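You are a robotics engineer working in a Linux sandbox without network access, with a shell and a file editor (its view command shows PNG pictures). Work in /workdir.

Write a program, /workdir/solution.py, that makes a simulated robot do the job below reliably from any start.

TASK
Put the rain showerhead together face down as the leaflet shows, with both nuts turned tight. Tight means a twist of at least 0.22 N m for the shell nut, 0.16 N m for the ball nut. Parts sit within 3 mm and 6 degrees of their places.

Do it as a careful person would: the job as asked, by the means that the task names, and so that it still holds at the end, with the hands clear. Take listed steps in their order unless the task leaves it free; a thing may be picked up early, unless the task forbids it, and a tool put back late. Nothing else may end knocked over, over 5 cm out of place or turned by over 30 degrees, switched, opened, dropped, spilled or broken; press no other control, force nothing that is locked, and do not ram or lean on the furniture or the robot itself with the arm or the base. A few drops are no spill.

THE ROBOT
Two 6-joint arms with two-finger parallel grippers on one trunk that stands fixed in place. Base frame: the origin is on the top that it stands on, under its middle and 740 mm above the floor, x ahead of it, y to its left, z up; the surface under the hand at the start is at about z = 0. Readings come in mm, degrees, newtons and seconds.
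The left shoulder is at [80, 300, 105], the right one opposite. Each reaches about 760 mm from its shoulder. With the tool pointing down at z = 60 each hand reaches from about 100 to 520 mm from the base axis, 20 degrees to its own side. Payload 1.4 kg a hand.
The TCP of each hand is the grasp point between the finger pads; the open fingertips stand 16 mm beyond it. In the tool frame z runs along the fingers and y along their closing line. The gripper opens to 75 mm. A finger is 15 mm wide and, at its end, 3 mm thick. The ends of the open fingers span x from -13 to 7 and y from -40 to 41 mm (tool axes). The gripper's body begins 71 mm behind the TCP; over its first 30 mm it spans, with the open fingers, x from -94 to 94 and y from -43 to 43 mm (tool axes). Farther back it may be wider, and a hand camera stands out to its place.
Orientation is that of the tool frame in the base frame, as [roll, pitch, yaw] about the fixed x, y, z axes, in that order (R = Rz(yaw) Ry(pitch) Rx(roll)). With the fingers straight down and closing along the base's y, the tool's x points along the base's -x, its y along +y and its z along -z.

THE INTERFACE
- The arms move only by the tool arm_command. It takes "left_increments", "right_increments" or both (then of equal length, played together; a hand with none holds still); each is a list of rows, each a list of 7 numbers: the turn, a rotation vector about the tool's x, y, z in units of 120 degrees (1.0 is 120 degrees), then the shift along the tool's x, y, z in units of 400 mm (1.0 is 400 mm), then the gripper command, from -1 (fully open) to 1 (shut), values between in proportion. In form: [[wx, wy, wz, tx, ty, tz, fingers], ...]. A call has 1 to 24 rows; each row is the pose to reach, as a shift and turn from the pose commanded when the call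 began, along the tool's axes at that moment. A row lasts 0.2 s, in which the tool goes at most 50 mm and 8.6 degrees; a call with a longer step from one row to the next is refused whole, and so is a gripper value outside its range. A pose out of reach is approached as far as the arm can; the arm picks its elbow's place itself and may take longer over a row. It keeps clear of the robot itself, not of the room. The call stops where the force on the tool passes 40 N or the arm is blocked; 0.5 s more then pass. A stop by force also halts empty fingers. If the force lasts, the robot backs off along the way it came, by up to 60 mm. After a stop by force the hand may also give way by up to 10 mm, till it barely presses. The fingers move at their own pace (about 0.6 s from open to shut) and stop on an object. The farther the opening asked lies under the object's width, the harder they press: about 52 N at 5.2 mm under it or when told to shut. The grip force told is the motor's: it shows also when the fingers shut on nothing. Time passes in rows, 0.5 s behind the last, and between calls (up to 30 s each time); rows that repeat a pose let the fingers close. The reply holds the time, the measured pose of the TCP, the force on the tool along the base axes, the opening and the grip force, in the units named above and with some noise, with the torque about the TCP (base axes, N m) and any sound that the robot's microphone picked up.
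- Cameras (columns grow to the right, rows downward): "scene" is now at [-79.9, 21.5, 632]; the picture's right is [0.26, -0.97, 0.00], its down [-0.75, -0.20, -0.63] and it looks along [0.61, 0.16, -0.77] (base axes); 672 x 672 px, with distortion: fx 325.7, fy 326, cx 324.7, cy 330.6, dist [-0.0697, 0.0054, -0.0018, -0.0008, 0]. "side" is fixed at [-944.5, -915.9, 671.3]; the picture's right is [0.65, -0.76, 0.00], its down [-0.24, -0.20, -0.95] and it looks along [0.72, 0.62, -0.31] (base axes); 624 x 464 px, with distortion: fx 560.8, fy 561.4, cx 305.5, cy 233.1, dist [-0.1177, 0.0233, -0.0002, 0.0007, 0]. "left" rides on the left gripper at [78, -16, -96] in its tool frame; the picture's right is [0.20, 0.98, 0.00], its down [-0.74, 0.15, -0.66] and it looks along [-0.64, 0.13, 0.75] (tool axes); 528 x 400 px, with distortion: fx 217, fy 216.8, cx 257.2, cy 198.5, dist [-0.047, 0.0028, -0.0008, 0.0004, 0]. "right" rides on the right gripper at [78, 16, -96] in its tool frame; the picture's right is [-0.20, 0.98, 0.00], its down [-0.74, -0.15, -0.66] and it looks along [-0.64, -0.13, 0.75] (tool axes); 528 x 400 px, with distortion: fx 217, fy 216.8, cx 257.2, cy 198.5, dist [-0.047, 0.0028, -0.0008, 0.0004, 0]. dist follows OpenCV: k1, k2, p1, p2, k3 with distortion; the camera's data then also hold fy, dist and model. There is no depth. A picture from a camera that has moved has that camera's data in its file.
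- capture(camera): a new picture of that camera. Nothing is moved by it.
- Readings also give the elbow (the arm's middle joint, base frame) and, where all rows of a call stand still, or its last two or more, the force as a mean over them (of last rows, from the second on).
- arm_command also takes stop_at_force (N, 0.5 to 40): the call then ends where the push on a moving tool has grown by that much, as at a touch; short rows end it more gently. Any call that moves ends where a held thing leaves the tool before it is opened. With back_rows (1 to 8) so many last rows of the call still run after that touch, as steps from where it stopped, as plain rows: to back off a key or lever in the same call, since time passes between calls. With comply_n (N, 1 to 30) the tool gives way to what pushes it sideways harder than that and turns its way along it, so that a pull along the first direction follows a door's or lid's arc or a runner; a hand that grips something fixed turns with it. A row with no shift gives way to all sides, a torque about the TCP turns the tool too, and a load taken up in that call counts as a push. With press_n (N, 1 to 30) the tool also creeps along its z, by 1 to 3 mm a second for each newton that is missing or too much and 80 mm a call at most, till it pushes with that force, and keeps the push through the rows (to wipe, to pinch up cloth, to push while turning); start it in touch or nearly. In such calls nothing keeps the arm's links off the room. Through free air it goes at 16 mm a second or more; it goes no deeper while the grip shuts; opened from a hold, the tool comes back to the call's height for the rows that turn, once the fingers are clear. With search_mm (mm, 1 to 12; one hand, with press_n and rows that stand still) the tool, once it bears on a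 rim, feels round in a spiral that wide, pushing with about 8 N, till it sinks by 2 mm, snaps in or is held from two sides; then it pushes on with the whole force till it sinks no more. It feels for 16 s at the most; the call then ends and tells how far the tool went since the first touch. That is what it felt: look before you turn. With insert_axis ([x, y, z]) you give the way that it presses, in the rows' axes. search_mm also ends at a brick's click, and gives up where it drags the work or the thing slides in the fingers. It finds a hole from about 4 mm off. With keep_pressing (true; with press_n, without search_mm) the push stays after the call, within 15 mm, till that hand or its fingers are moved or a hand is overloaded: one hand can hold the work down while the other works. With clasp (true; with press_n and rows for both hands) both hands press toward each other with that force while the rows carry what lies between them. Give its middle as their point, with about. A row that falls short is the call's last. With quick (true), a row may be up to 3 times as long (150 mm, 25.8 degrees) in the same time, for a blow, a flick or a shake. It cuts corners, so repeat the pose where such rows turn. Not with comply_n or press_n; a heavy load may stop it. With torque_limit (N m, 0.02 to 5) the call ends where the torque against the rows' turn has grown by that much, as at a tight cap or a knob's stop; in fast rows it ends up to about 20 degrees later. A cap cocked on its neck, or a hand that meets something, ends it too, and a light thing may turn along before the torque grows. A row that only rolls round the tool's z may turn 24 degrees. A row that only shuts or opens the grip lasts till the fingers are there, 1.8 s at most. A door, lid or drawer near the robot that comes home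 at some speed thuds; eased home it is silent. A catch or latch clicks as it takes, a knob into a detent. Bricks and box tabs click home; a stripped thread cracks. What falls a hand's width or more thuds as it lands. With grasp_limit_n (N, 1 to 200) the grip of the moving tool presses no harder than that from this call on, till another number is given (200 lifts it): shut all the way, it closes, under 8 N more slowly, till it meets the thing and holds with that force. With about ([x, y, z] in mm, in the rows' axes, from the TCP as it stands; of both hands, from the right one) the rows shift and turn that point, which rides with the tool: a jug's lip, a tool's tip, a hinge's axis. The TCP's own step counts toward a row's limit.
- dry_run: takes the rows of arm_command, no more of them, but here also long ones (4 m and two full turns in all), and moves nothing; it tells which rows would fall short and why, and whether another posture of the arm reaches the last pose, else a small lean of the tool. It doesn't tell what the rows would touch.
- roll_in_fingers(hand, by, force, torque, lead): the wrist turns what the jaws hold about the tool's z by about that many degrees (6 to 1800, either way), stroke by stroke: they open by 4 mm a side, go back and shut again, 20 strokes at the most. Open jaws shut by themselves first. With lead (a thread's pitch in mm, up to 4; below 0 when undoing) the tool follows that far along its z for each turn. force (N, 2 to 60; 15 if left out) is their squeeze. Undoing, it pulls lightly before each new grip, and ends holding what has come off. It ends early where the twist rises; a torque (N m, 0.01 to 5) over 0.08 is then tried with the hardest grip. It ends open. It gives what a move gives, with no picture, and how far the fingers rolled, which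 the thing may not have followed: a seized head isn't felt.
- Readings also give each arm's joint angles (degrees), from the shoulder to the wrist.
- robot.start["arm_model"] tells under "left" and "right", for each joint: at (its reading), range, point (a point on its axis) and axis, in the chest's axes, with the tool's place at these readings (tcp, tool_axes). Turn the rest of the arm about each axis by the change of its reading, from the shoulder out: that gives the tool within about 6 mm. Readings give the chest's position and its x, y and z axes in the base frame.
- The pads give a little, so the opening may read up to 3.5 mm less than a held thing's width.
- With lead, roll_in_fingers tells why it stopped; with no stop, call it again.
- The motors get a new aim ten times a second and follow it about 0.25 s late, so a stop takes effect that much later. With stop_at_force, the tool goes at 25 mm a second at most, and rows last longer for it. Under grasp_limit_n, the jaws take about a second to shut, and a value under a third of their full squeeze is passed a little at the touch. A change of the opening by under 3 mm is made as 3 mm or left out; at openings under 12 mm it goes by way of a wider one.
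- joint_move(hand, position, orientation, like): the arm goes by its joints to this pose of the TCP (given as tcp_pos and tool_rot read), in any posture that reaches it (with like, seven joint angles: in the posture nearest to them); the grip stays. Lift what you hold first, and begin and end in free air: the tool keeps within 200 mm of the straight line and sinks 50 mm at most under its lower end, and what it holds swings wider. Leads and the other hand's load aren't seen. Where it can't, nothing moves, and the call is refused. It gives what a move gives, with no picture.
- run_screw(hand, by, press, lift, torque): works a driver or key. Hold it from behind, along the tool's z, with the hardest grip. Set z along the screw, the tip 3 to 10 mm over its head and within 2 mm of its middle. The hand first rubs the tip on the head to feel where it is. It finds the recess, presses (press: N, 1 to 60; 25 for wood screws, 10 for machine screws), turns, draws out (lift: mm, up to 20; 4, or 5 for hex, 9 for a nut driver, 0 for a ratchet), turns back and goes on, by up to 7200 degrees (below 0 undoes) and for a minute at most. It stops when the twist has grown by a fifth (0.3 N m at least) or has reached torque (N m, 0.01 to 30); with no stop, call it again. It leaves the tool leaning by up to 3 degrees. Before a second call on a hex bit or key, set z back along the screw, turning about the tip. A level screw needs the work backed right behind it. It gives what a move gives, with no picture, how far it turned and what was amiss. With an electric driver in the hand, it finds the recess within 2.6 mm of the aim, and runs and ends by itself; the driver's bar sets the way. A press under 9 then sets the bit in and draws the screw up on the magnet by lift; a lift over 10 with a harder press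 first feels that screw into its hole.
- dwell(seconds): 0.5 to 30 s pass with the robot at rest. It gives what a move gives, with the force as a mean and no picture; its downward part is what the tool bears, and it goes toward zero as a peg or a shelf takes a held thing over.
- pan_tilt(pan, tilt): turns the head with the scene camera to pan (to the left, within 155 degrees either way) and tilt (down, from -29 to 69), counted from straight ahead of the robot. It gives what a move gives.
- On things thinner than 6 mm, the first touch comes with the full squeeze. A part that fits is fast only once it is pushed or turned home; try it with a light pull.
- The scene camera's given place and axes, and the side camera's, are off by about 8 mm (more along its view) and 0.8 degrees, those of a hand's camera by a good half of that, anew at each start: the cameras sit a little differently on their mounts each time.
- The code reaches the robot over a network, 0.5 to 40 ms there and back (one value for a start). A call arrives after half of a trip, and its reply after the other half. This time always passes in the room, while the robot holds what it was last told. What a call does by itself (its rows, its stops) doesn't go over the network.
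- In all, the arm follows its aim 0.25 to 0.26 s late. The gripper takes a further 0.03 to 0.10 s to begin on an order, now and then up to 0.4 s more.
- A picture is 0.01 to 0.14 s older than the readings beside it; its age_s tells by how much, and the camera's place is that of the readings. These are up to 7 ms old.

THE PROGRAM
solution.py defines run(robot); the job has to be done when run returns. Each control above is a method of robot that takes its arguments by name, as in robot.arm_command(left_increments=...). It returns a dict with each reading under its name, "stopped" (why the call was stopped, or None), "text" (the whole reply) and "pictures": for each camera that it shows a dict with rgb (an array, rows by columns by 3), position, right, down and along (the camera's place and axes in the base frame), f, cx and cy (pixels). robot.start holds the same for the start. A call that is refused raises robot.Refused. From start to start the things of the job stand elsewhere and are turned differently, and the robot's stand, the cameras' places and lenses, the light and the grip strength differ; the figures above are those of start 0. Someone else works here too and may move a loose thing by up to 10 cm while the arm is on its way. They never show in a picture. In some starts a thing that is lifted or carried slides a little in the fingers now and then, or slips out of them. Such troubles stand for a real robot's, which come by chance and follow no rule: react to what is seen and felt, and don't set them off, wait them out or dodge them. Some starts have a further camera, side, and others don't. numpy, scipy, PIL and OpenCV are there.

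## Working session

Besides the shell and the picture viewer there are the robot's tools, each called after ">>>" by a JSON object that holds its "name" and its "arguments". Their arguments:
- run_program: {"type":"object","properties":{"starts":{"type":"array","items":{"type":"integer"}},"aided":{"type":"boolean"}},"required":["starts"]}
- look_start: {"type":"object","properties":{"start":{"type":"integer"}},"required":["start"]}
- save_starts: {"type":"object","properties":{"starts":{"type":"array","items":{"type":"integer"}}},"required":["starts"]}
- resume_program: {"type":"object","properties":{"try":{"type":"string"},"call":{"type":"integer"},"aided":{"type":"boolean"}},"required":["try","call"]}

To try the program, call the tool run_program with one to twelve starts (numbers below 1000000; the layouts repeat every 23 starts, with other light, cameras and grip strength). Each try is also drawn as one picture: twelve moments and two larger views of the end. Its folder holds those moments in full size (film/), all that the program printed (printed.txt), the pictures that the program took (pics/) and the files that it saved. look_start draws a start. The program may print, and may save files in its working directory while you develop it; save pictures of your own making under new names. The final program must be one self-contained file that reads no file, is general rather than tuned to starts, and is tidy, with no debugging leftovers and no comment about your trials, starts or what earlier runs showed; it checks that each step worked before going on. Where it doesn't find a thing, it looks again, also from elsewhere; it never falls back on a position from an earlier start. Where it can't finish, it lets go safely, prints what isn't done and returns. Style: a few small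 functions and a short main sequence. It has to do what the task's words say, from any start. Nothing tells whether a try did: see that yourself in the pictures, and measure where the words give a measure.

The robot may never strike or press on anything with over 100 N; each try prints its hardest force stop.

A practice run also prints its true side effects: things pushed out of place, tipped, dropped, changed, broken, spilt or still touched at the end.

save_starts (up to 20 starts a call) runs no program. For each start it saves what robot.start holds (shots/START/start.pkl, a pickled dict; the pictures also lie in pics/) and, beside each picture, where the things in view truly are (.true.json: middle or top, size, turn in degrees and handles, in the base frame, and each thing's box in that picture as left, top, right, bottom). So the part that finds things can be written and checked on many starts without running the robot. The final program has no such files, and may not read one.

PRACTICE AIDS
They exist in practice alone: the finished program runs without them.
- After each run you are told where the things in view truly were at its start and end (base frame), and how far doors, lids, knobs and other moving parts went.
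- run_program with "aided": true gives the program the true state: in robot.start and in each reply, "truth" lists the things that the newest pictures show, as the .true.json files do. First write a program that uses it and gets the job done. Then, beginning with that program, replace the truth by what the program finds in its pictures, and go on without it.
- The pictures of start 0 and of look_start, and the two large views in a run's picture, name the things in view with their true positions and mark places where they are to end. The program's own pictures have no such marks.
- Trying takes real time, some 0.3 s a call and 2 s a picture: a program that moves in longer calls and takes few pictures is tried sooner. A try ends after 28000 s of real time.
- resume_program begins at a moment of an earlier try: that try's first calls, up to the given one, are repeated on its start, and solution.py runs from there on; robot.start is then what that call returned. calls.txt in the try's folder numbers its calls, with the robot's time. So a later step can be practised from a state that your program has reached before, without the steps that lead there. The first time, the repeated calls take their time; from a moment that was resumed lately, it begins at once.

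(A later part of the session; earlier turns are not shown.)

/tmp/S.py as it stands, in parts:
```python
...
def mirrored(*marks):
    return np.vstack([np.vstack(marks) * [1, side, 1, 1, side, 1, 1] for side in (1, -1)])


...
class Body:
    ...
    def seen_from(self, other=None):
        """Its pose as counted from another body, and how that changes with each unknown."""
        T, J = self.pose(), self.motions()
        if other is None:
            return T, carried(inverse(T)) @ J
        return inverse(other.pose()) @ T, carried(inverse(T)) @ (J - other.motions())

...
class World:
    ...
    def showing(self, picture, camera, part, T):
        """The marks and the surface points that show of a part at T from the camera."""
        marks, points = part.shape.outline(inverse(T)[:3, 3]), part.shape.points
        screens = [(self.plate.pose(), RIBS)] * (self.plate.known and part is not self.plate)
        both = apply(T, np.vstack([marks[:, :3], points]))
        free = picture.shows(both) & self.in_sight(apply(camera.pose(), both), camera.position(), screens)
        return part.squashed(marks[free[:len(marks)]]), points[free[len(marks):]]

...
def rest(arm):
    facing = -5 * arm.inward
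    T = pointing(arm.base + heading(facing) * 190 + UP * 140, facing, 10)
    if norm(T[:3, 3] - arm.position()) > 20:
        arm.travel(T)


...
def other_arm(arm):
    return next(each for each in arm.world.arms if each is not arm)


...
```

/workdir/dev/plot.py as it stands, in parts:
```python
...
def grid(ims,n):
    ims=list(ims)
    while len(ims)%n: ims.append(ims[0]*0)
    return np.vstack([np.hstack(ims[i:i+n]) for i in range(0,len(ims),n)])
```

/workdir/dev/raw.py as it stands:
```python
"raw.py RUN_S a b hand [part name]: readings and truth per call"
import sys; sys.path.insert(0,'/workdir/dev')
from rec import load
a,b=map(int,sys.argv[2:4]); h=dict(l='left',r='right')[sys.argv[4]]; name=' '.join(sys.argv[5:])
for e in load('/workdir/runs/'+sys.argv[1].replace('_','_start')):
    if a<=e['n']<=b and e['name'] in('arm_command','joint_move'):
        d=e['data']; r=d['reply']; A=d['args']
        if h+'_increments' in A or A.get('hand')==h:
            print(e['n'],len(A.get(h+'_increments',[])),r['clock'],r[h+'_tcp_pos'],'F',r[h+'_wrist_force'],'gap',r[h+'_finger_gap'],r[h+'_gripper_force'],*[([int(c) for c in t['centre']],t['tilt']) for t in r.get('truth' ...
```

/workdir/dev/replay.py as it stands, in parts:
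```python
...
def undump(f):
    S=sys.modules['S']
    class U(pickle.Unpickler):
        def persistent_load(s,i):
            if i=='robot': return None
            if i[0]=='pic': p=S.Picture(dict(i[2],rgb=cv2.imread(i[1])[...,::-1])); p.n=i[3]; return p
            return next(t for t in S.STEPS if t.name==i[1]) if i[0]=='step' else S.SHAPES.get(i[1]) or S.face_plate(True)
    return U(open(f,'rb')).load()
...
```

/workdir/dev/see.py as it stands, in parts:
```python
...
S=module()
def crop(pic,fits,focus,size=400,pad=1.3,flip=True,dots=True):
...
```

View /workdir/m1.png

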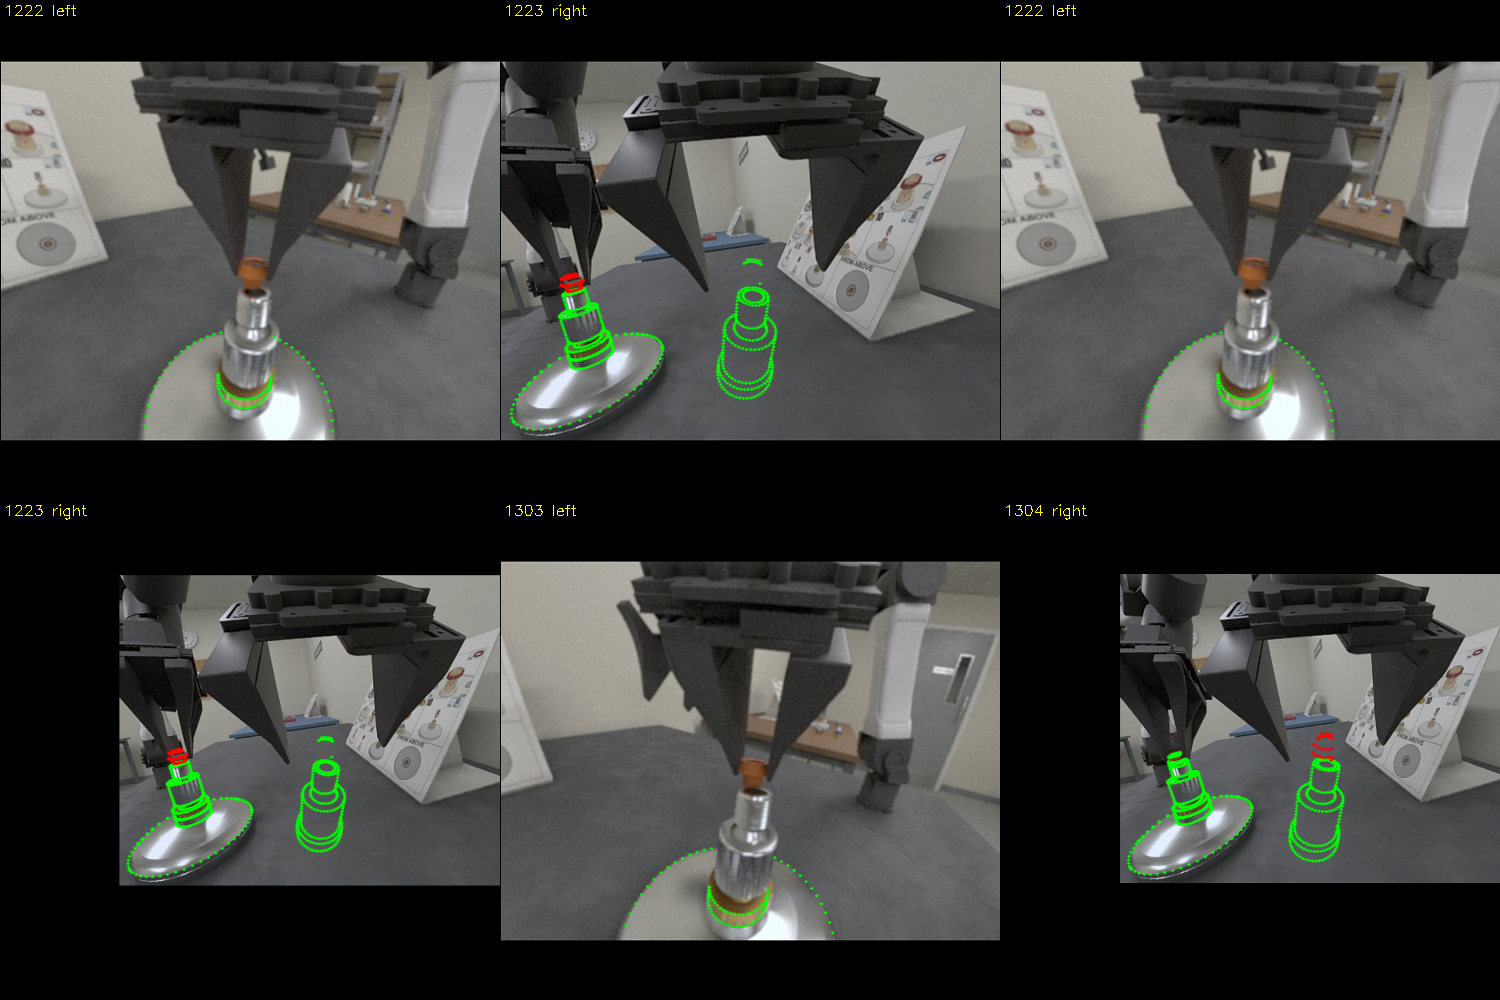

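```bash
cd /workdir/dev && ./T 058_115 1150 1172 200 | head -40; ./T 058_115 1326 1460 190 | grep -v "look . .*shnut\|nopad\|bashel" | head -70; python raw.py 058_115 1160 1170 l "inlet strainer" | cut -c1-200 | head
```

```text
1150 1412 travel L [232.3 19.5 161.8] [3] [2.1 4.2 0.1]
1153 1416 travel R [404.4 -141.1 146.7] [3] [1.4 5.1 5.4]
1153 1416 watch R 121 [3] [129.6 -267.6 181.1]
1154 1416 look L #bashel:0.42/15
1155 1416 look R bashel:0.91/3
1155 1416 look L #shnut:0.37/4/c0.8 #bajoin:0.36/7 #banut:0.41/7
1155 1416 look R shnut:0.85/0 bajoin:0.73/1 banut:0.89/2
1155 1416 load 0.57/2/52 0.57/1/52 #0.79/6/14 [-0.1 -0.2 0.2 -1.1 0.2 0.1]
1155 1416 look R #instra:0.45/44/c0.7
1155 1416 >insert L inlet_strainer 320
1157 1418 look L bashel:0.70/2
1158 1418 look R bashel:0.88/1
1158 1418 look L shnut:0.45/8/c0.7 bajoin:0.46/6 #banut:0.32/0
1158 1418 look R shnut:0.89/0 bajoin:0.58/3 banut:0.87/1
1158 1418 load 0.56/1/52 0.57/1/52 #0.79/6/14 [-0.2 -0.5 0.3 -0.5 -0.1 0. ]
1158 1418 look R #instra:0.34/14/c0.4
1166 1428 dip L [230.6 18.5 146.1] [4. -0.1 25.2] 9 = 5.13 [1] [4.7 4.4 -0. ] [-2.4 4. 7.8] inlet strainer: est [234. 12.5 133.5] tilt 0.8 true [243 2 128] y74 t9
1168 1431 press L [230.6 18.5 146.1] [4. -0.1 25.2] 6 = 5.61 [2] [5.7 5. 0.3] inlet strainer: est [234.5 12.2 134.6] tilt 0.9 true [243 2 128] y74 t9
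1169 1431 look L bashel:0.61/5
1170 1431 look R bashel:0.90/1
1170 1431 look L shnut:0.47/4/c0.7 bajoin:0.48/2 banut:0.49/16
1170 1431 look R shnut:0.88/1 bajoin:0.43/3 banut:0.78/2
1170 1431 load 0.55/7/52 0.51/2/52 0.72/4/30 [-0.3 -0.4 0. -3. 3.1 -0.2]
1170 1431 look R instra:0.47/20/c0.5

1326 1591 look L instra:0.79/2
1328 1592 look L instra:0.80/2
1335 1601 dip L [279.4 166.6 26.3] [1.2 0. 16. ] = -1.36 [1] [-1.4 -0.5 -0.7] [-2.8 2.6 0.4] 
1336 1603 shut L 15 [1] 17.80 13.50
1336 1603 take_hold = L [14]
1338 1605 load 0.56/2/50 0.53/2/50 0.78/9/19 [0.9 1. -0.7 1.9 -0.5 -0.3]
1340 1609 travel L [227.5 17.2 161.3] [2] [-1.3 2.7 -1.5]
1342 1612 travel R [399.7 -143.9 146.8] [2] [-3. -1.4 -1.6]
1342 1612 watch R 121 [2] [123.2 -272.5 177.2]
1344 1612 load 0.57/3/49 0.59/1/49 #0.53/3/14 [-0.3 -0.2 0.2 -0.9 1.1 0.1]
1344 1612 look R #instra:0.46/3/c0.3
1344 1612 >insert L inlet_strainer 340
1350 1617 load 0.59/0/49 0.59/0/49 0.65/3/15 [0.1 0. -0. 0.2 -0.4 0.1]
1350 1617 look R #instra:0.23/14/c0.3
1359 1629 dip L [229.2 21.5 146. ] [1.3 0.1 25.6] 9 = 5.31 [1] [5.2 3.4 0.3] [-2.2 4.9 9.1] inlet strainer: est [232.7 15.5 133.7] tilt 0.6 true [242 4 128] y85 t6
1361 1632 press L [229.2 21.5 146. ] [1.3 0.1 25.6] 6 = 5.73 [2] [6.7 4. 1.1] inlet strainer: est [233.6 15.6 135.2] tilt 0.8 true [242 4 129] y85 t6
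1363 1632 load 0.51/7/49 0.54/2/49 0.64/4/15 [-0.3 -0.3 0.5 -3.7 2.4 -0.2]
1363 1632 look R #instra:0.34/27/c0.6
1367 1635 load 0.55/0/49 0.54/0/49 0.71/9/18 [-0. -0.2 0.2 0.1 -0.3 0.2]
1367 1635 look R #instra:0.43/53/c0.7
1382 1652 dip L [228.5 23.3 145. ] [1.8 0.1 24.8] 9 = 4.05 [1] [3.2 6.9 1.5] [-2.9 4.9 7.4] inlet strainer: est [236. 14.3 132.4] tilt 1.1 true [244 2 128] y90 t7
1384 1655 press L [228.5 23.3 145. ] [1.8 0.1 24.8] 6 = 4.38 [2] [4.2 8.9 1.9] inlet strainer: est [237.2 12.8 133.7] tilt 1.6 true [245 1 128] y90 t7
1386 1655 load 0.51/3/49 0.54/4/49 0.71/6/20 [-0.3 -0. 0. -2. 2.2 -0.4]
1386 1655 look R #instra:0.47/36/c0.8
1390 1658 load 0.52/1/49 0.50/1/49 0.66/6/24 [0. -0. -0.1 -0.1 0.6 -0.1]
1390 1658 look R #instra:0.44/29/c0.7
1405 1675 dip L [228.6 23.1 144.7] [2.1 0.3 24.7] 9 = 3.14 [1] [2. 6.5 2. ] [-3. 4.5 7.1] inlet strainer: est [236.7 13.4 131.5] tilt 0.6 true [244 2 128] y91 t6
1407 1678 press L [228.6 23.1 144.7] [2.1 0.3 24.7] 6 = 3.29 [2] [2.9 8.2 2.9] inlet strainer: est [238.2 12.6 132.8] tilt 1.3 true [245 1 128] y90 t6
1409 1678 load 0.48/2/49 0.52/2/49 0.61/7/25 [-0.1 -0.4 0.2 -1.9 0.9 0.3]
1409 1678 look R #instra:0.51/34
1413 1681 load 0.54/0/49 0.49/0/49 0.66/7/25 [-0. -0.1 -0.2 -0.4 0. 0.1]
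1413 1681 look R #instra:0.41/35/c0.6
1417 1686 dip L [228.8 24.3 144.5] [2.5 0.1 24.6] 9 = 2.79 [1] [1.3 7. 1.1] [-3. 4.8 5.9] inlet strainer: est [237.1 13.5 131.1] tilt 0.4 true [245 2 128] y92 t5
1419 1689 press L [228.8 24.3 144.5] [2.5 0.1 24.6] 6 = 3.91 [2] [2.9 8.8 1.9] inlet strainer: est [238.5 12.6 133.3] tilt 1.2 true [246 2 128] y92 t5
1421 1689 load 0.43/3/49 0.47/3/49 #0.43/9/30 [-0.2 -0.5 0.2 -2.4 1. 0.2]
1421 1689 look R #instra:0.33/30/c0.6
1425 1692 load 0.46/0/50 0.47/0/50 0.65/6/26 [0.1 0.1 1.3 19. -15.3 0.3]
1425 1692 look R #instra:0.29/10
1429 1698 dip L [233.8 15.8 143.7] [2.2 -0.1 23.1] 9 = -9.39 [1] [-9. 2. 1.] [-3.9 6.5 -0.8] inlet strainer: est [234.4 15.7 118.9] tilt 1.5 true [245 3 108] y87 t28
1431 1698 load 0.46/2/42 0.47/1/42 #0.70/17/21 [-0.7 -0.7 0.2 -0.6 2.6 1.1]
1431 1698 look R #instra:0.43/6/c0.0
1431 1698 >slide_home L inlet_strainer 340
1433 1701 press L [235. 15. 135.6] [3.2 0. 22.8] 7 = -0.80 [2] [-0.3 0.9 2. ] inlet strainer: est [235.2 16.5 119.8] tilt 1.5 true [245 3 108] y86 t26
1435 1703 >inspect L inlet_strainer inlet_strainer
1438 1705 FORGET inlet strainer: est [232.3 14.8 120.3] tilt 0.1 true [485 -231 9] y-167 t66
1438 1705 CHECKPOINT 1438 dump
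1438 1705 !find_in_place Trouble('the inlet strainer is not at its place')
1438 1705 >recover . inlet_strainer
1441 1710 travel L [249.3 316.6 140. ] [2] [-5.6 3.9 -4.4]
1444 1714 travel R [249.3 -316.6 140. ] [2] [-2.7 -0.4 -1.4]
1448 1714 FOUND inlet strainer: est [485.9 -231.4 8.6] tilt 66.0 true [485 -231 9] y-167 t66
1450 1719 travel L [263.3 170.8 150.2] [2] [2.4 4.8 -3.8]
1450 1719 watch L 121 [2] [-74.6 207.4 173.7]
1452 1721 travel R [269. -142.8 146.8] [2] [-1.4 0.3 -1. ]
1452 1721 watch R 121 [2] [-77.1 -205.4 175.9]
1454 1721 FORGET inlet strainer: est [232. 11.3 129.3] tilt 9.0 true [485 -231 9] y-167 t66
1454 1721 CHECKPOINT 1454 dump
1454 1721 !find_in_place Trouble('the inlet strainer is not at its place')
1454 1721 >search .
1456 1724 travel L [249.3 316.6 140. ] [2] [-1.3 0.3 0.1]
1458 1726 travel R [249.3 -316.6 140. ] [2] [-1.9 1.8 -0.4]
1460 1726 FOUND inlet strainer: est [485.9 -231.3 8.6] tilt 66.0 true [485 -231 9] y-167 t66
1460 1726 >fit inlet_strainer inlet_strainer
1460 1726 >examine inlet_strainer [0. 0. 1.]
1460 1726 choose_grasp inlet_strainer (15,25,0,35,42) . = (21.29,9.17,35,R) [0]

1160 4 1420.8 [237.5, -12.1, 152.1] F [-3.0, 5.0, 0.4] gap 18.0 13.5 ([242, 6, 129], 1)
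1161 3 1422.0 [237.3, -11.8, 152.5] F [-0.4, 1.8, 0.5] gap 18.0 13.0 ([242, 6, 129], 1)
1162 4 1423.3 [237.7, -12.9, 151.8] F [-2.5, 6.6, 0.9] gap 18.0 12.9 ([243, 5, 129], 1)
1163 3 1424.4 [236.9, -11.9, 152.1] F [-1.0, 2.0, -0.1] gap 18.0 13.7 ([242, 6, 129], 1)
1164 3 1425.5 [236.5, -12.3, 152.2] F [0.0, 1.0, 1.0] gap 18.0 13.2 ([241, 6, 129], 2)
1165 3 1426.6 [236.4, -12.3, 152.4] F [0.7, 1.1, 2.9] gap 18.0 13.6 ([241, 6, 129], 2)
1166 5 1428.1 [238.7, -16.4, 149.7] F [-2.4, 4.0, 7.8] gap 18.0 13.1 ([243, 2, 128], 9)
1167 6 1429.8 [238.2, -16.6, 150.2] F [3.0, -3.0, 12.6] gap 18.0 12.8 ([243, 2, 128], 9)
1168 3 1431.0 [239.0, -16.8, 150.9] F [-0.7, 3.9, 0.7] gap 18.0 12.8 ([243, 2, 128], 9)
```

```bash
cd /workdir/dev && cat replay.py refeed2.py | cut -c1-220; sed -n 80,140p h.py | cut -c1-220
```

```text
"replays a recorded run offline with its own code; dumps the world at each call of the named functions. usage: replay.py RUN_startS fn [fn..]"
import sys; sys.path.insert(0,'/workdir/dev')
from h import *
from rec import load
class End(BaseException): pass
def frames(run):
    L=[e for e in load(run) if e['name']=='capture']; F=sorted(glob.glob(run+'/pics/*.png'),key=lambda f:int(os.path.basename(f).split('_')[0]))[-len(L):]
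    return {e['n']:(f,next(iter(e['data']['reply']['pictures'].values()))) for e,f in zip(L,F)}
class Replay:
    class Refused(Exception): pass
    def __init__(r,run):
        L=load(run); r.start=L[0]['data']; r.C={e['n']:e for e in L if isinstance(e['data'],dict) and 'reply' in e['data']}; r.F=frames(run); r.n=0; r.truth=None
    def __getattr__(r,name):
        def call(**k):
            r.n+=1
            if r.n>max(r.C): raise End
            if r.n not in r.C: raise r.Refused('replayed')
            e=r.C[r.n]
            if e['name']!=name: print('diverged',r.n,name,e['name']); raise End
            rep=dict(e['data']['reply']); r.truth=rep.get('truth') or r.truth
            if name=='capture': rep['pictures']={k['camera']:dict(r.F[r.n][1],rgb=cv2.imread(r.F[r.n][0])[...,::-1],n=r.n)}
            return rep
        return call
def dump(S,r,run,tag,args):
    class P(pickle.Pickler):
        def persistent_id(s,o):
            if o is r: return 'robot'
            if isinstance(o,S.Picture): return ('pic',*r.F[o.n],o.n)
            if isinstance(o,S.Shape): return ('shape',next((k for k,v in S.SHAPES.items() if v is o),'covered'))
            if isinstance(o,S.Step): return ('step',o.name)
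    P(open(f'/workdir/dumps/{tag}_{os.path.basename(run)}_{r.n:04d}.pkl','wb')).dump((args,r.truth))
def undump(f):
    S=sys.modules['S']
    class U(pickle.Unpickler):
        def persistent_load(s,i):
            if i=='robot': return None
            if i[0]=='pic': p=S.Picture(dict(i[2],rgb=cv2.imread(i[1])[...,::-1])); p.n=i[3]; return p
            return next(t for t in S.STEPS if t.name==i[1]) if i[0]=='step' else S.SHAPES.get(i[1]) or S.face_plate(True)
    return U(open(f,'rb')).load()
if __name__=='__main__':
    os.makedirs('/workdir/dumps',exist_ok=True); run='/workdir/runs/'+sys.argv[1]; S=module(open(run+'/S.py').read()); r=Replay(run); S.print=lambda *a:0
    init=S.Picture.__init__
    def pi(s,d): init(s,d); s.n=d['n']
    S.Picture.__init__=pi
    for name in sys.argv[2:]:
        def w(*a,fn=getattr(S,name),name=name):
            if any(os.environ.get('ONLY','') in getattr(getattr(k,'load',None) or k,'name','') for k in a):
                dump(S,r,run,name,a)
                if os.environ.get('FIRST'): raise End
            return fn(*a)
        setattr(S,name,w)
    try: S.run(r)
    except End: pass
    print(sys.argv[1],r.n,'of',max(r.C))
"from a checkpoint: feeds the recorded moves and picture pairs of one step to the current look_at_work. usage: refeed2.py DUMP nlooks"
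from refeed import *
def go(f,looks):
    (arm,*_),_=undump(f); w=arm.world; run=re.search(r'\d{3}_start\d+',f).group(); r=Feed('/workdir/runs/'+run,int(f[-8:-4]),w)
    for p in w.parts: p.__dict__.pop('squash',0)
    for a in w.arms: a.robot=r
    m=S.World.match
    def mm(s,pic,cam,part,*a):
        f=m(s,pic,cam,part,*a)
        if f: print(f"{cam.parent.hand[0]}:{'' if f.good else '#'}{part.name[:1]+part.name.split()[1][:3]} {f.agreement:.2f}/{f.surprise:.0f}/{len(f.marks)}",end=' ')
        return f
    S.World.match=mm
    for k in range(looks):
        if r.advance()!=[arm.hand,S.other_arm(arm).hand]: break
        if arm.load and not S.grips(arm,arm.load): p=arm.unload(); p.attach(w.plate); p.loosen([1,1,1.5,2,2,2])
        S.look_at_work(arm,1.5); print('\n  ',r.n,w.plate.position())
    S.World.match=m
    if not arm.load and len(w.assembly())>len(w.work()):
        p=[p for p in w.assembly() if p not in w.work()][0]; step=S.STEPS[len(w.done)]; S.find_in_place(p,step); print(p.name,np.round(S.misfit(p,step),1))
import re
go(sys.argv[1],int(sys.argv[2]))
    trace(S.Arm,'shut',extra=lambda s,f:[s.gap,G.reply[s.hand+'_gripper_force']])
    trace(S.Arm,'travel',extra=lambda s,T:[s.position()-T[:3,3]])
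    for n in 'take_hold ease_home set_down insert slide_home push_seal fit screw move survey search drag_nearer recover inspect examine'.split(): trace(S,n,True)
    for n in 'choose_grasp'.split(): trace(S,n)
    trace(S,'find_in_place',extra=lambda p,s:[S.misfit(p,s),rel(p)])
    trace(S,'wring',extra=lambda a,*_:['Mz',G.reply[a.hand+'_moment'][2],'tip',S.apply(a.pose(),S.TIP),a.gap,rel(a.world.assembly()[-1])])
    cl=S.check_load
    def ck(arm):
        G.ms=[]; T=arm.load.T; cl(arm); say('load',*[f"{'' if f.good else '#'}{f.agreement:.2f}/{f.surprise:.0f}/{len(f.marks)}" for p,f in G.ms],S.difference(T,arm.load.T))
        r.note('seen',[(p.name,f.good,f.T,f.marks.astype(np.float32),f.agreement) for p,f in G.ms[-1:]])
    S.check_load=ck
    forget=S.Part.forget
    def fg(p):
        if sys._getframe(1).f_code.co_name in('doubted','find_in_place'): say('FORGET',cmp(p)); checkpoint(p.world,'dump',True)
        forget(p)
    S.Part.forget=fg
    trace(S,'watch',extra=lambda a,h:[a.camera.position()-a.world.plate.position()])
    adopt=S.adopt
    def ad(eye,p,T,f):
        adopt(eye,p,T,f); L=sys._getframe(1).f_locals
        if 'weights' in L: say('LIES',cmp(p),*[f"t{S.tilt(L['poses'][i]):.0f}d{S.bearing(L['poses'][i][:3,2]):.0f}:{L['weights'][i]:.0f}" for i in np.argsort(-L['weights'])[:6]])
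    S.adopt=ad
    disc=S.discover
    def d(eye,*a,**k):
        m=eye.world.missing(); disc(eye,*a,**k); r.note('cam',eye.camera.pose())
        for p in m:
            if p.known: say('FOUND',cmp(p))
    S.discover=d
    return r
def checkpoint(world,tag='',pics=False):
    class P(pickle.Pickler):
        def persistent_id(s,o): return 'robot' if o is G.r else 'none' if isinstance(o,G.S.Picture) and not pics else ('shape',[k for k,v in G.S.SHAPES.items() if v is o][0]) if isinstance(o,G.S.Shape) and any(v is o for
    P(open(f'{"dump" if pics else "ck"}_{G.r.n}.pkl','wb')).dump(world); say('CHECKPOINT',G.r.n,tag)
def restore(f):
    class U(pickle.Unpickler):
        def persistent_load(s,i): return G.r if i=='robot' else None if i=='none' else sys.modules['S'].SHAPES[i[1]]
    if G.r: G.r.n=int(f.split('_')[-1][:-4])
    return U(open(f,'rb')).load()
def aided_world(S,r):
    w=S.World(); arms=[S.Arm(w,r,h) for h in S.BASES]; T=list(r.truth)
    def more():
        for t in r.truth:
            if not any(u['name']==t['name'] and (t['name']!='nozzle pad' or S.norm(np.subtract(u['centre'],t['centre']))<40) for u in T): T.append(t)
    for a in arms: a.set_aim(a.q-[0,4,0,0,0,0]); S.calibrate_mount(a); more()
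    for a in arms: S.rest(a); a.look(); more()
    for t in T:
        p=S.Part(w,t['name']); p.known=True; w.parts.append(p); p.reset(S.upright(np.array(t['centre'])*[1,1,0],t['yaw']),[1,1,.1,.05,.05,2])
        if t['name']=='face plate': w.plate=p
    for a in arms:
        for az,tw,lean,rad in ((40,-40,5,230),(25,50,20,260),(-15,20,0,230),(10,-50,20,280)):
            a.travel(S.pointing(a.base+S.heading(az*a.inward)*rad+S.UP*140,(az+tw)*a.inward,lean))
            a.look(*sorted([p for p in w.parts if S.norm(p.position()-a.camera.position())<480],key=lambda p:(p.shape.colour in(None,'black'),S.norm(p.position()-a.camera.position()))))
        S.rest(a); say(a,a.errors[0],a.parent.T[:3,3]-a.base)
    return w
def refresh(part):
    t=[t for t in G.r.truth if t['name']==part.name]
    if t and np.linalg.norm(np.subtract(t[0]['centre'][:2],part.position()[:2]))>15: part.reset(G.S.upright(np.array(t[0]['centre'])*[1,1,0],t[0]['yaw']),[1,1,.1,.05,.05,2]); say('refreshed',part)
```

```bash
cd /workdir && cat src/b_shapes.py
```

```text
from a_geometry import *

# ------------------------------------------------------------------ shapes
# A mark is a short piece of something visible: its point, its direction and its look.

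EDGE, BRIGHT_LINE, DARK_LINE = 0, 1, 2


def circle(radius, z, look=EDGE, centre=(0, 0, 0), span=360):
    count = int(min(radius * span / 180 + 10, 60))
    a = np.radians((np.arange(count) + 0.5) / count * span - span / 2)
    points = np.c_[radius * np.cos(a), radius * np.sin(a), z + 0 * a] + centre
    return np.c_[points, -np.sin(a), np.cos(a), 0 * a, look + 0 * a]


def stroke(start, end, count, look=EDGE):
    start, end = np.array([start, end], float)
    points = start + np.outer((np.arange(count) + 0.5) / count, end - start)
    return np.c_[points, np.tile([*unit(end - start), look], (count, 1))]


def dot(radius, angle, z):
    point = heading(angle) * radius + UP * z
    return np.vstack([stroke(point - axis, point + axis, 1, DARK_LINE) for axis in np.eye(3)[:2]])


def mirrored(*marks):
    return np.vstack([np.vstack(marks) * [1, side, 1, 1, side, 1, 1] for side in (1, -1)])


def sixfold(*marks):
    m = np.vstack(marks)
    turns = [turn([0, 0, 60 * k]) for k in range(6)]
    return np.vstack([np.c_[m[:, :3] @ R, m[:, 3:6] @ R, m[:, 6]] for R in turns])


class Block:
    """A convex solid."""

    def __init__(self, corners):
        self.corners = np.array(corners, float)
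        self.planes = np.unique(ConvexHull(self.corners).equations.round(4), axis=0)

    def hides(self, points, eye, margin=2.0):
        near, far = (p @ self.planes[:, :3].T + self.planes[:, 3] - margin for p in (points, eye))
        crossing = near / (near - far + 1e-9)
        enters = np.where(near > far, crossing, 0).max(1, initial=0)
        return enters < np.where(near > far, 1, crossing).min(1, initial=1)


class Balls:
    """A solid made of balls (x, y, z, radius)."""

    def __init__(self, balls):
        self.balls = balls

    def hides(self, points, eye):
        balls = self.balls[norm(self.balls[:, :3] - eye) > 190]
        centres, rays = balls[:, :3] - eye, unit(points - eye)
        along = np.clip(rays @ centres.T, 0, norm(points - eye)[:, None])
        return np.any(norm(along[..., None] * rays[:, None] - centres) < balls[:, 3], axis=1)


class Shape:
    """A turned part, from its profile of (radius, height), with the origin under its middle.

    Its marks are the profile's corners unless others are given; fine ones show only from near by.
    """

    def __init__(self, profile, colour=None, marks=None, extra=(), fine=(), slab=None, period=0):
        self.profile = np.array(profile, float)
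        self.colour, self.fine, self.slab, self.period = colour, fine, slab, period
        corners = [circle(r, z) for r, z in profile if r > 0]
        self.marks = np.vstack([*(marks or corners), *extra])
        self.radius = max(norm(self.marks[:, :2]).max(), self.profile[:, 0].max())
        self.height = self.profile[:, 1].max()
        self.tiers = [(self.radius, min(self.height, 13)), *[(r, z) for r, z in profile if z > 13]]
        self.middle = UP * self.height / 2
        self.extent = np.hypot(self.radius, self.height / 2)
        section = np.zeros((320, 320), np.uint8)
        cv2.fillPoly(section, [np.int32(self.profile * 4 + [0, 4])], 1)
        self.section = cv2.erode(section, np.ones((3, 3))) > 0
        steps = np.diff(self.profile, axis=0)
        self.walls = np.array([[*(start + step * (k + 0.5) / count), *unit(step[::-1] * [1, -1])]
                               for start, step in zip(self.profile, steps)
                               for count in [int(norm(step) / 3.14) + 1] for k in range(count)])
        self.points = self.surface()

    def hides(self, points, eye):
        hidden = self.slab.hides(points, eye, -0.3) if self.slab else np.zeros(len(points), bool)
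        rays = unit(eye - points)
        along = np.sum((self.middle - points) * rays, axis=1)
        half = np.sqrt(np.maximum(self.extent ** 2 + along ** 2 - norm(self.middle - points) ** 2, 0))
        near = (half > 0) & (along + half > 0)
        steps = np.linspace(np.maximum(along - half, 0.7), along + half, int(self.extent * 0.6) + 12).T[near]
        x, y, z = np.moveaxis(points[near, None] + steps[..., None] * rays[near, None], 2, 0)
        cells = np.clip([z * 4 + 4.5, np.sqrt(x * x + y * y) * 4 + 0.5], 0, 319).astype(int)
        hidden[near] |= self.section[tuple(cells)].any(1)
        return hidden

    def outline(self, eye):
        """The marks, and the lines along which the outer walls turn away from the eye."""
        r, z, out, up = self.walls[self.walls[:, 2] > 0.1].T
        cosine = (out * r + up * (z - eye[2])) / (out * norm(eye[:2]) + 1e-9)
        marks = [self.marks, *(self.fine if norm(eye) < 220 else ())]
        for side in (1, -1):
            a = np.arctan2(eye[1], eye[0]) + side * np.arccos(np.clip(cosine, -1, 1))
            points = np.c_[r * np.cos(a), r * np.sin(a), z]
            along = unit(np.cross(np.c_[out * np.cos(a), out * np.sin(a), up], points - eye))
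            marks.append(np.c_[points, along, EDGE + 0 * a][np.abs(cosine) < 1])
        return np.vstack(marks)

    def resting(self, place, angle=0, direction=0):
        """Its pose on the table with the middle over a place, tilted by an angle toward a direction."""
        R = turn([0, 0, direction]) @ turn([0, angle, 0])
        lowest = (self.profile @ R[2, ::2]).min() * (angle > 0)
        return pose((place - R @ self.middle) * [1, 1, 0] - UP * lowest, R)

    def surface(self):
        points = np.vstack([circle(r, z)[::3, :3] for r, z in self.walls[:, :2]])
        if self.slab:
            top = self.slab.corners[self.slab.corners[:, 2] > 0]
            points = np.vstack([points[::3], top * [0.5, 0.5, 1], top * [0.85, 0.85, 1]])
        return points[::len(points) // 120 + 1]


def ring(inner, outer, bottom, top, colour):
    return Shape([(inner, bottom), (outer, bottom), (outer, top), (inner, top)], colour)


def face_plate(covered=False):
    rows = [(35, 11), (46, 17), (56, 7), (56, 20), (65, 10), (65, 21)]
    sector = sixfold(mirrored(*[dot(r, angle, 3.3) for r, angle in rows]), dot(46, 0, 3.3), dot(65, 0, 3.3),
                     stroke(heading(30) * 30 + UP * 8.6, heading(30) * 68 + UP * 8.6, 6, BRIGHT_LINE))
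    face = [sector, circle(73.7, 12.9, BRIGHT_LINE), circle(26.3, 8.9, BRIGHT_LINE), circle(13, 3.3), circle(13, 46.1)]
    profile = [(0, 0), (75, 0), (75, 13), (72, 13), (72, 3), (13, 3), (13, 76), (10, 76), (10, 70), (0, 70)]
    return Shape(profile, marks=[circle(12.5, 75.6), circle(10.1, 75.5)], extra=face * (not covered), period=60 * (not covered))


def nozzle_pad():
    """The origin is under the boss and x points to the plate's rim."""
    inner, outer = np.array([-19.8, 13.4, 0]), np.array([13, 32.5, 0])
    marks = [circle(3.8, 19.5)]
    for z in (0.8, 8.4):
        arc = circle(70, z, centre=(-47.7, 0, 0), span=54)[::2]
        marks += [arc, mirrored(stroke(inner + UP * z, outer + UP * z, 9),
                                stroke(inner + UP * z, inner * [1, 0, 0] + UP * z, 3))]
    plan = np.vstack([arc[:, :3] * [1, 1, 0], inner, outer, inner * [1, -1, 0], outer * [1, -1, 0]])
    slab = Block(np.vstack([plan + UP * 0.8, plan + UP * 8.4]))
    return Shape([(3, 8), (6.2, 8), (6.2, 18), (3.8, 19.5)], "blue", marks, slab=slab, period=360)


def spreader_disc():
    holes = sixfold(circle(7.9, 4.3, centre=(48, 0, 0)))
    profile = [(13.5, 1.4), (69.0, 1.4), (69.0, 4.0), (19.8, 4.0), (19.8, 14.1), (13.5, 14.1)]
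    return Shape(profile, "white", extra=[holes], period=60)


def back_shell():
    dome = [(21 + 54 * k, 23.4 - (23.4 - 5.0) * k ** 2.6) for k in np.linspace(1, 0, 19)]
    profile = [(72, 0), (75, 0), *dome, (21, 34.3), (13.3, 34.3), (13.3, 20)]
    return Shape(profile, marks=[circle(75.1, 5.0), circle(21, 23.4), circle(21, 34.3), circle(13.3, 34.3)])


def flow_limiter():
    groove = [circle(6.1, 11.6), circle(3.0, 11.6)]
    return Shape([(0, 0.5), (8.9, 0.5), (8.9, 11.2), (0, 11.2)], "green", fine=groove)


def ball_joint():
    ball = [(12.3 * np.sin(a), 8.3 - 12.3 * np.cos(a)) for a in np.radians(np.arange(48, 141, 13))]
    profile = [(0, 0), *ball, (8, 20.6), (10.2, 20.6), (10.2, 38), (7.0, 38.6), (7.0, 30), (0, 30)]
    return Shape(profile, marks=[circle(10.2, 20.6), circle(9.7, 38.6), circle(7.0, 38.6)])


def ball_nut():
    profile = [(14, 0), (17.4, 0), (17.4, 31), (11.0, 31.8), (11.0, 29), (14, 29)]
    return Shape(profile, marks=[circle(17.4, -0.2), circle(17.3, 30.9), circle(11.0, 31.8)], fine=[circle(14.8, -0.2)])


SHAPES = {
    "face plate": face_plate(),
    "jet ring": ring(13.6, 23.9, 0.4, 8.3, "black"),
    "nozzle pad": nozzle_pad(),
    "spreader disc": spreader_disc(),
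    "stem seal": ring(13.5, 18.9, 0.7, 7.6, "red"),
    "back shell": back_shell(),
    "shell nut": ring(13.4, 20.9, 0.5, 10.3, "brass"),
    "flow limiter": flow_limiter(),
    "ball seat": ring(9.4, 12.8, 0.3, 9.2, "yellow"),
    "ball joint": ball_joint(),
    "ball nut": ball_nut(),
    "inlet strainer": Shape([(0, 0.6), (6.3, 0.6), (6.3, 7.9), (9.5, 7.9), (9.5, 15.3), (6.0, 15.3), (0, 15.3)], "orange"),
}
# The plate's ribs hide what lies lower between them, and its inner rim drowns the edges next to it.
RIBS = Shape([(13, 0), (72, 0), (72, 9), (28, 9), (28, 16), (24.2, 14.5), (24.2, 9), (13, 9)])

# The gripper in the tool frame; a finger's y counts from its inner face.
FINGER = np.array([(x, y, z) for z, back, front, thick in
                   [(16, -5, 6, 3), (6, -16, 6, 4), (-42, -55, 7, 20), (-64, -94, 7, 22)]
                   for x in (back, front) for y in (0, thick)])
FINGERS = {side: Block(FINGER * [1, side, 1]) for side in (1, -1)}
FINGER_EDGES = np.vstack([stroke((5.7, 3.5, 12.3), (6.1, 7.6, -12), 10), stroke((6.1, 7.6, -12), (6.4, 14.9, -30), 8),
                          stroke((-16.5, 0.6, 6), (-33.6, 0.6, -20), 10), stroke((5.7, 1.3, 15.6), (5.7, 2.3, 15.6), 3)])
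PALM = Block([(x, y, z) for x in (-85, -5) for y in (-45, 45) for z in (-55, -90)])
TIP = np.array([0.0, 0.0, 16.0])


def gripper_balls(gap, camera_side):
    """Balls (x, y, z, radius) that cover the fingers, the palm, the wrist and the camera."""
    finger = [(0, 2, 11, 5), (-4, 3, 0, 9), (-3, 5, -16, 10), (-20, 5, -16, 10), (-6, 9, -35, 14),
              (-35, 2, -21, 3), (-43, 2, -31, 3), (-52, 2, -42, 3),
              (-32, 9, -35, 14), (-6, 10, -55, 15), (-32, 10, -55, 15), (-58, 10, -55, 15), (-82, 10, -66, 15)]
    fingers = [(x, side * (y + gap / 2), z, r) for x, y, z, r in finger for side in (1, -1)]
    return np.array(fingers + [(-44, 0, -100, 45), (-44, 0, -160, 45), (15, 0, -120, 15), (45, 0, -115, 18),
                               (87, 16 * camera_side, -106, 23)])
```

```bash
cd /workdir/dev && rm -f ../dumps/*058_start115* && ONLY=strainer timeout 560 python replay.py 058_start115 check_load look_at_work close_on; ls ../dumps | grep 058_start115 | head -70 | tr '\n' ' '; cat refeed.py | cut -c1-200
```

```text
058_start115 1548 of 1550
check_load_058_start115_1147.pkl check_load_058_start115_1155.pkl check_load_058_start115_1158.pkl check_load_058_start115_1170.pkl check_load_058_start115_1181.pkl check_load_058_start115_1200.pkl check_load_058_start115_1204.pkl check_load_058_start115_1223.pkl check_load_058_start115_1226.pkl check_load_058_start115_1245.pkl check_load_058_start115_1248.pkl check_load_058_start115_1260.pkl check_load_058_start115_1263.pkl check_load_058_start115_1280.pkl check_load_058_start115_1285.pkl check_load_058_start115_1304.pkl check_load_058_start115_1311.pkl check_load_058_start115_1338.pkl check_load_058_start115_1344.pkl check_load_058_start115_1350.pkl check_load_058_start115_1363.pkl check_load_058_start115_1367.pkl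 check_load_058_start115_1386.pkl check_load_058_start115_1390.pkl check_load_058_start115_1409.pkl check_load_058_start115_1413.pkl check_load_058_start115_1421.pkl check_load_058_start115_1425.pkl check_load_058_start115_1431.pkl check_load_058_start115_1477.pkl check_load_058_start115_1480.pkl check_load_058_start115_1498.pkl check_load_058_start115_1500.pkl check_load_058_start115_1518.pkl check_load_058_start115_1525.pkl check_load_058_start115_1529.pkl check_load_058_start115_1535.pkl close_on_058_start115_1142.pkl close_on_058_start115_1328.pkl close_on_058_start115_1470.pkl close_on_058_start115_1494.pkl close_on_058_start115_1514.pkl look_at_work_058_start115_1153.pkl look_at_work_058_start115_1156.pkl look_at_work_058_start115_1168.pkl look_at_work_058_start115_1179.pkl look_at_work_058_start115_1198.pkl look_at_work_058_start115_1202.pkl look_at_work_058_start115_1221.pkl look_at_work_058_start115_1224.pkl look_at_work_058_start115_1243.pkl look_at_work_058_start115_1246.pkl look_at_work_058_start115_1258.pkl look_at_work_058_start115_1261.pkl look_at_work_058_start115_1278.pkl look_at_work_058_start115_1283.pkl look_at_work_058_start115_1302.pkl look_at_work_058_start115_1342.pkl look_at_work_058_start115_1348.pkl look_at_work_058_start115_1361.pkl look_at_work_058_start115_1365.pkl look_at_work_058_start115_1384.pkl look_at_work_058_start115_1388.pkl look_at_work_058_start115_1407.pkl look_at_work_058_start115_1411.pkl look_at_work_058_start115_1419.pkl look_at_work_058_start115_1423.pkl look_at_work_058_start115_1429.pkl look_at_work_058_start115_1523.pkl look_at_work_058_start115_1527.pkl "feeds recorded moves and pictures from a part's first check_load on to the current code"
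from replay import *
S=module()
class Feed:
    def __init__(r,run,n,w): r.L=[e for e in load(run) if e['n']>n and isinstance(e['data'],dict) and 'reply' in e['data'] and e['name']!='dry_run']; r.F=frames(run); r.w=w
    def advance(r):
        while r.L[0]['name']!='capture':
            rep=r.L.pop(0)['data']['reply']
            for a in r.w.arms: a.read(rep)
        return [e['data']['args'].get('camera') for e in r.L[:2]]
    def capture(r,camera):
        e=r.L.pop(0); r.n=e['n']; r.truth=e['data']['reply']['truth']; f,d=r.F[r.n]; return dict(pictures={camera:dict(d,rgb=cv2.imread(f)[...,::-1])})
def go(f,looks=4):
    (arm,),_=undump(f); w=arm.world; p=arm.load; run=f.split('load_')[1][:-9]; r=Feed('/workdir/runs/'+run,int(f[-8:-4]),w); out=[]
    for a in w.arms: a.robot=r
    p.squash=S.SOFTNESS.get(p.name,0)*arm.squeeze; S.check_load(arm)
    while r.advance()==[arm.hand,S.other_arm(arm).hand] and S.grips(arm,p) and len(out)<looks:
        if not out: w.plate.loosen([0,0,0,0,0,12])
        S.look_at_work(arm,[1,.3,.7,1.5][min(len(out),3)]); t,pl=([t for t in r.truth if t['name']==n][0] for n in(p.name,'face plate'))
        e=S.apply(p.pose(),p.shape.middle)-S.apply(w.plate.pose(),S.UP*p.position()[2])*[1,1,0]-(t['centre']-np.array(pl['centre'])*[1,1,0])
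        out.append((e@S.unit(arm.pose()[:3,0]*[1,1,0]),e[2],S.tilt(p.pose()),t['tilt'],180-S.tilt(arm.pose())))
    return run,out
if __name__=='__main__':
    exec(os.environ.get('DO',''),vars(S)); E=[]
    for f in sorted(glob.glob('/workdir/dumps/jet/check_load*')):
        run,out=go(f); E+=[o for o in out[:2] if o[4]<20]
        if '-v' in sys.argv and out: print(run,f'lean {out[0][4]:.0f}',' | '.join(f'x{x:5.1f} z{z:5.1f} t{t:3.0f}/{tt:2d}' for x,z,t,tt,_ in out))
    np.set_printoptions(precision=2); print(len(E),np.mean(E,0),np.std(E,0))
```

```bash
cd /workdir/dev && cat > both.py <<'E'
"overlays of the believed poses in both hands' pictures. usage: both.py DUMP [DUMP..]"
from replay import *
from see import crop,grid,S
def views(arm,part,size=500,pad=3.2):
    w=arm.world; ims=[]
    for a in (arm,S.other_arm(arm)):
        fits=[]
        for p in [part,*w.done[-2:]]:
            T=p.seen_from(a.camera)[0]; m=w.showing(a.picture,a.camera,p,T)[0]
            if len(m): fits.append((p.name,p is part,T,m))
        fits.append(('f',False,arm.seen_from(a.camera)[0],S.mirrored(S.FINGER_EDGES+np.eye(7)[1]*arm.gap/2)))
        for d in (0,1): ims.append(crop(a.picture,fits,fits[:1],size,pad,True,d))
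    return ims
if __name__=='__main__':
    ims=[]
    for f in sys.argv[1:]:
        (arm,*rest),truth=undump(glob.glob(f'/workdir/dumps/{f}.pkl')[0]); ims+=views(arm,arm.load or rest[0],420)
    cv2.imwrite('/workdir/m1.png',grid(ims,4))
E
python both.py check_load_058_start115_1158 check_load_058_start115_1170 check_load_058_start115_1350
```

```text
(no output)
```

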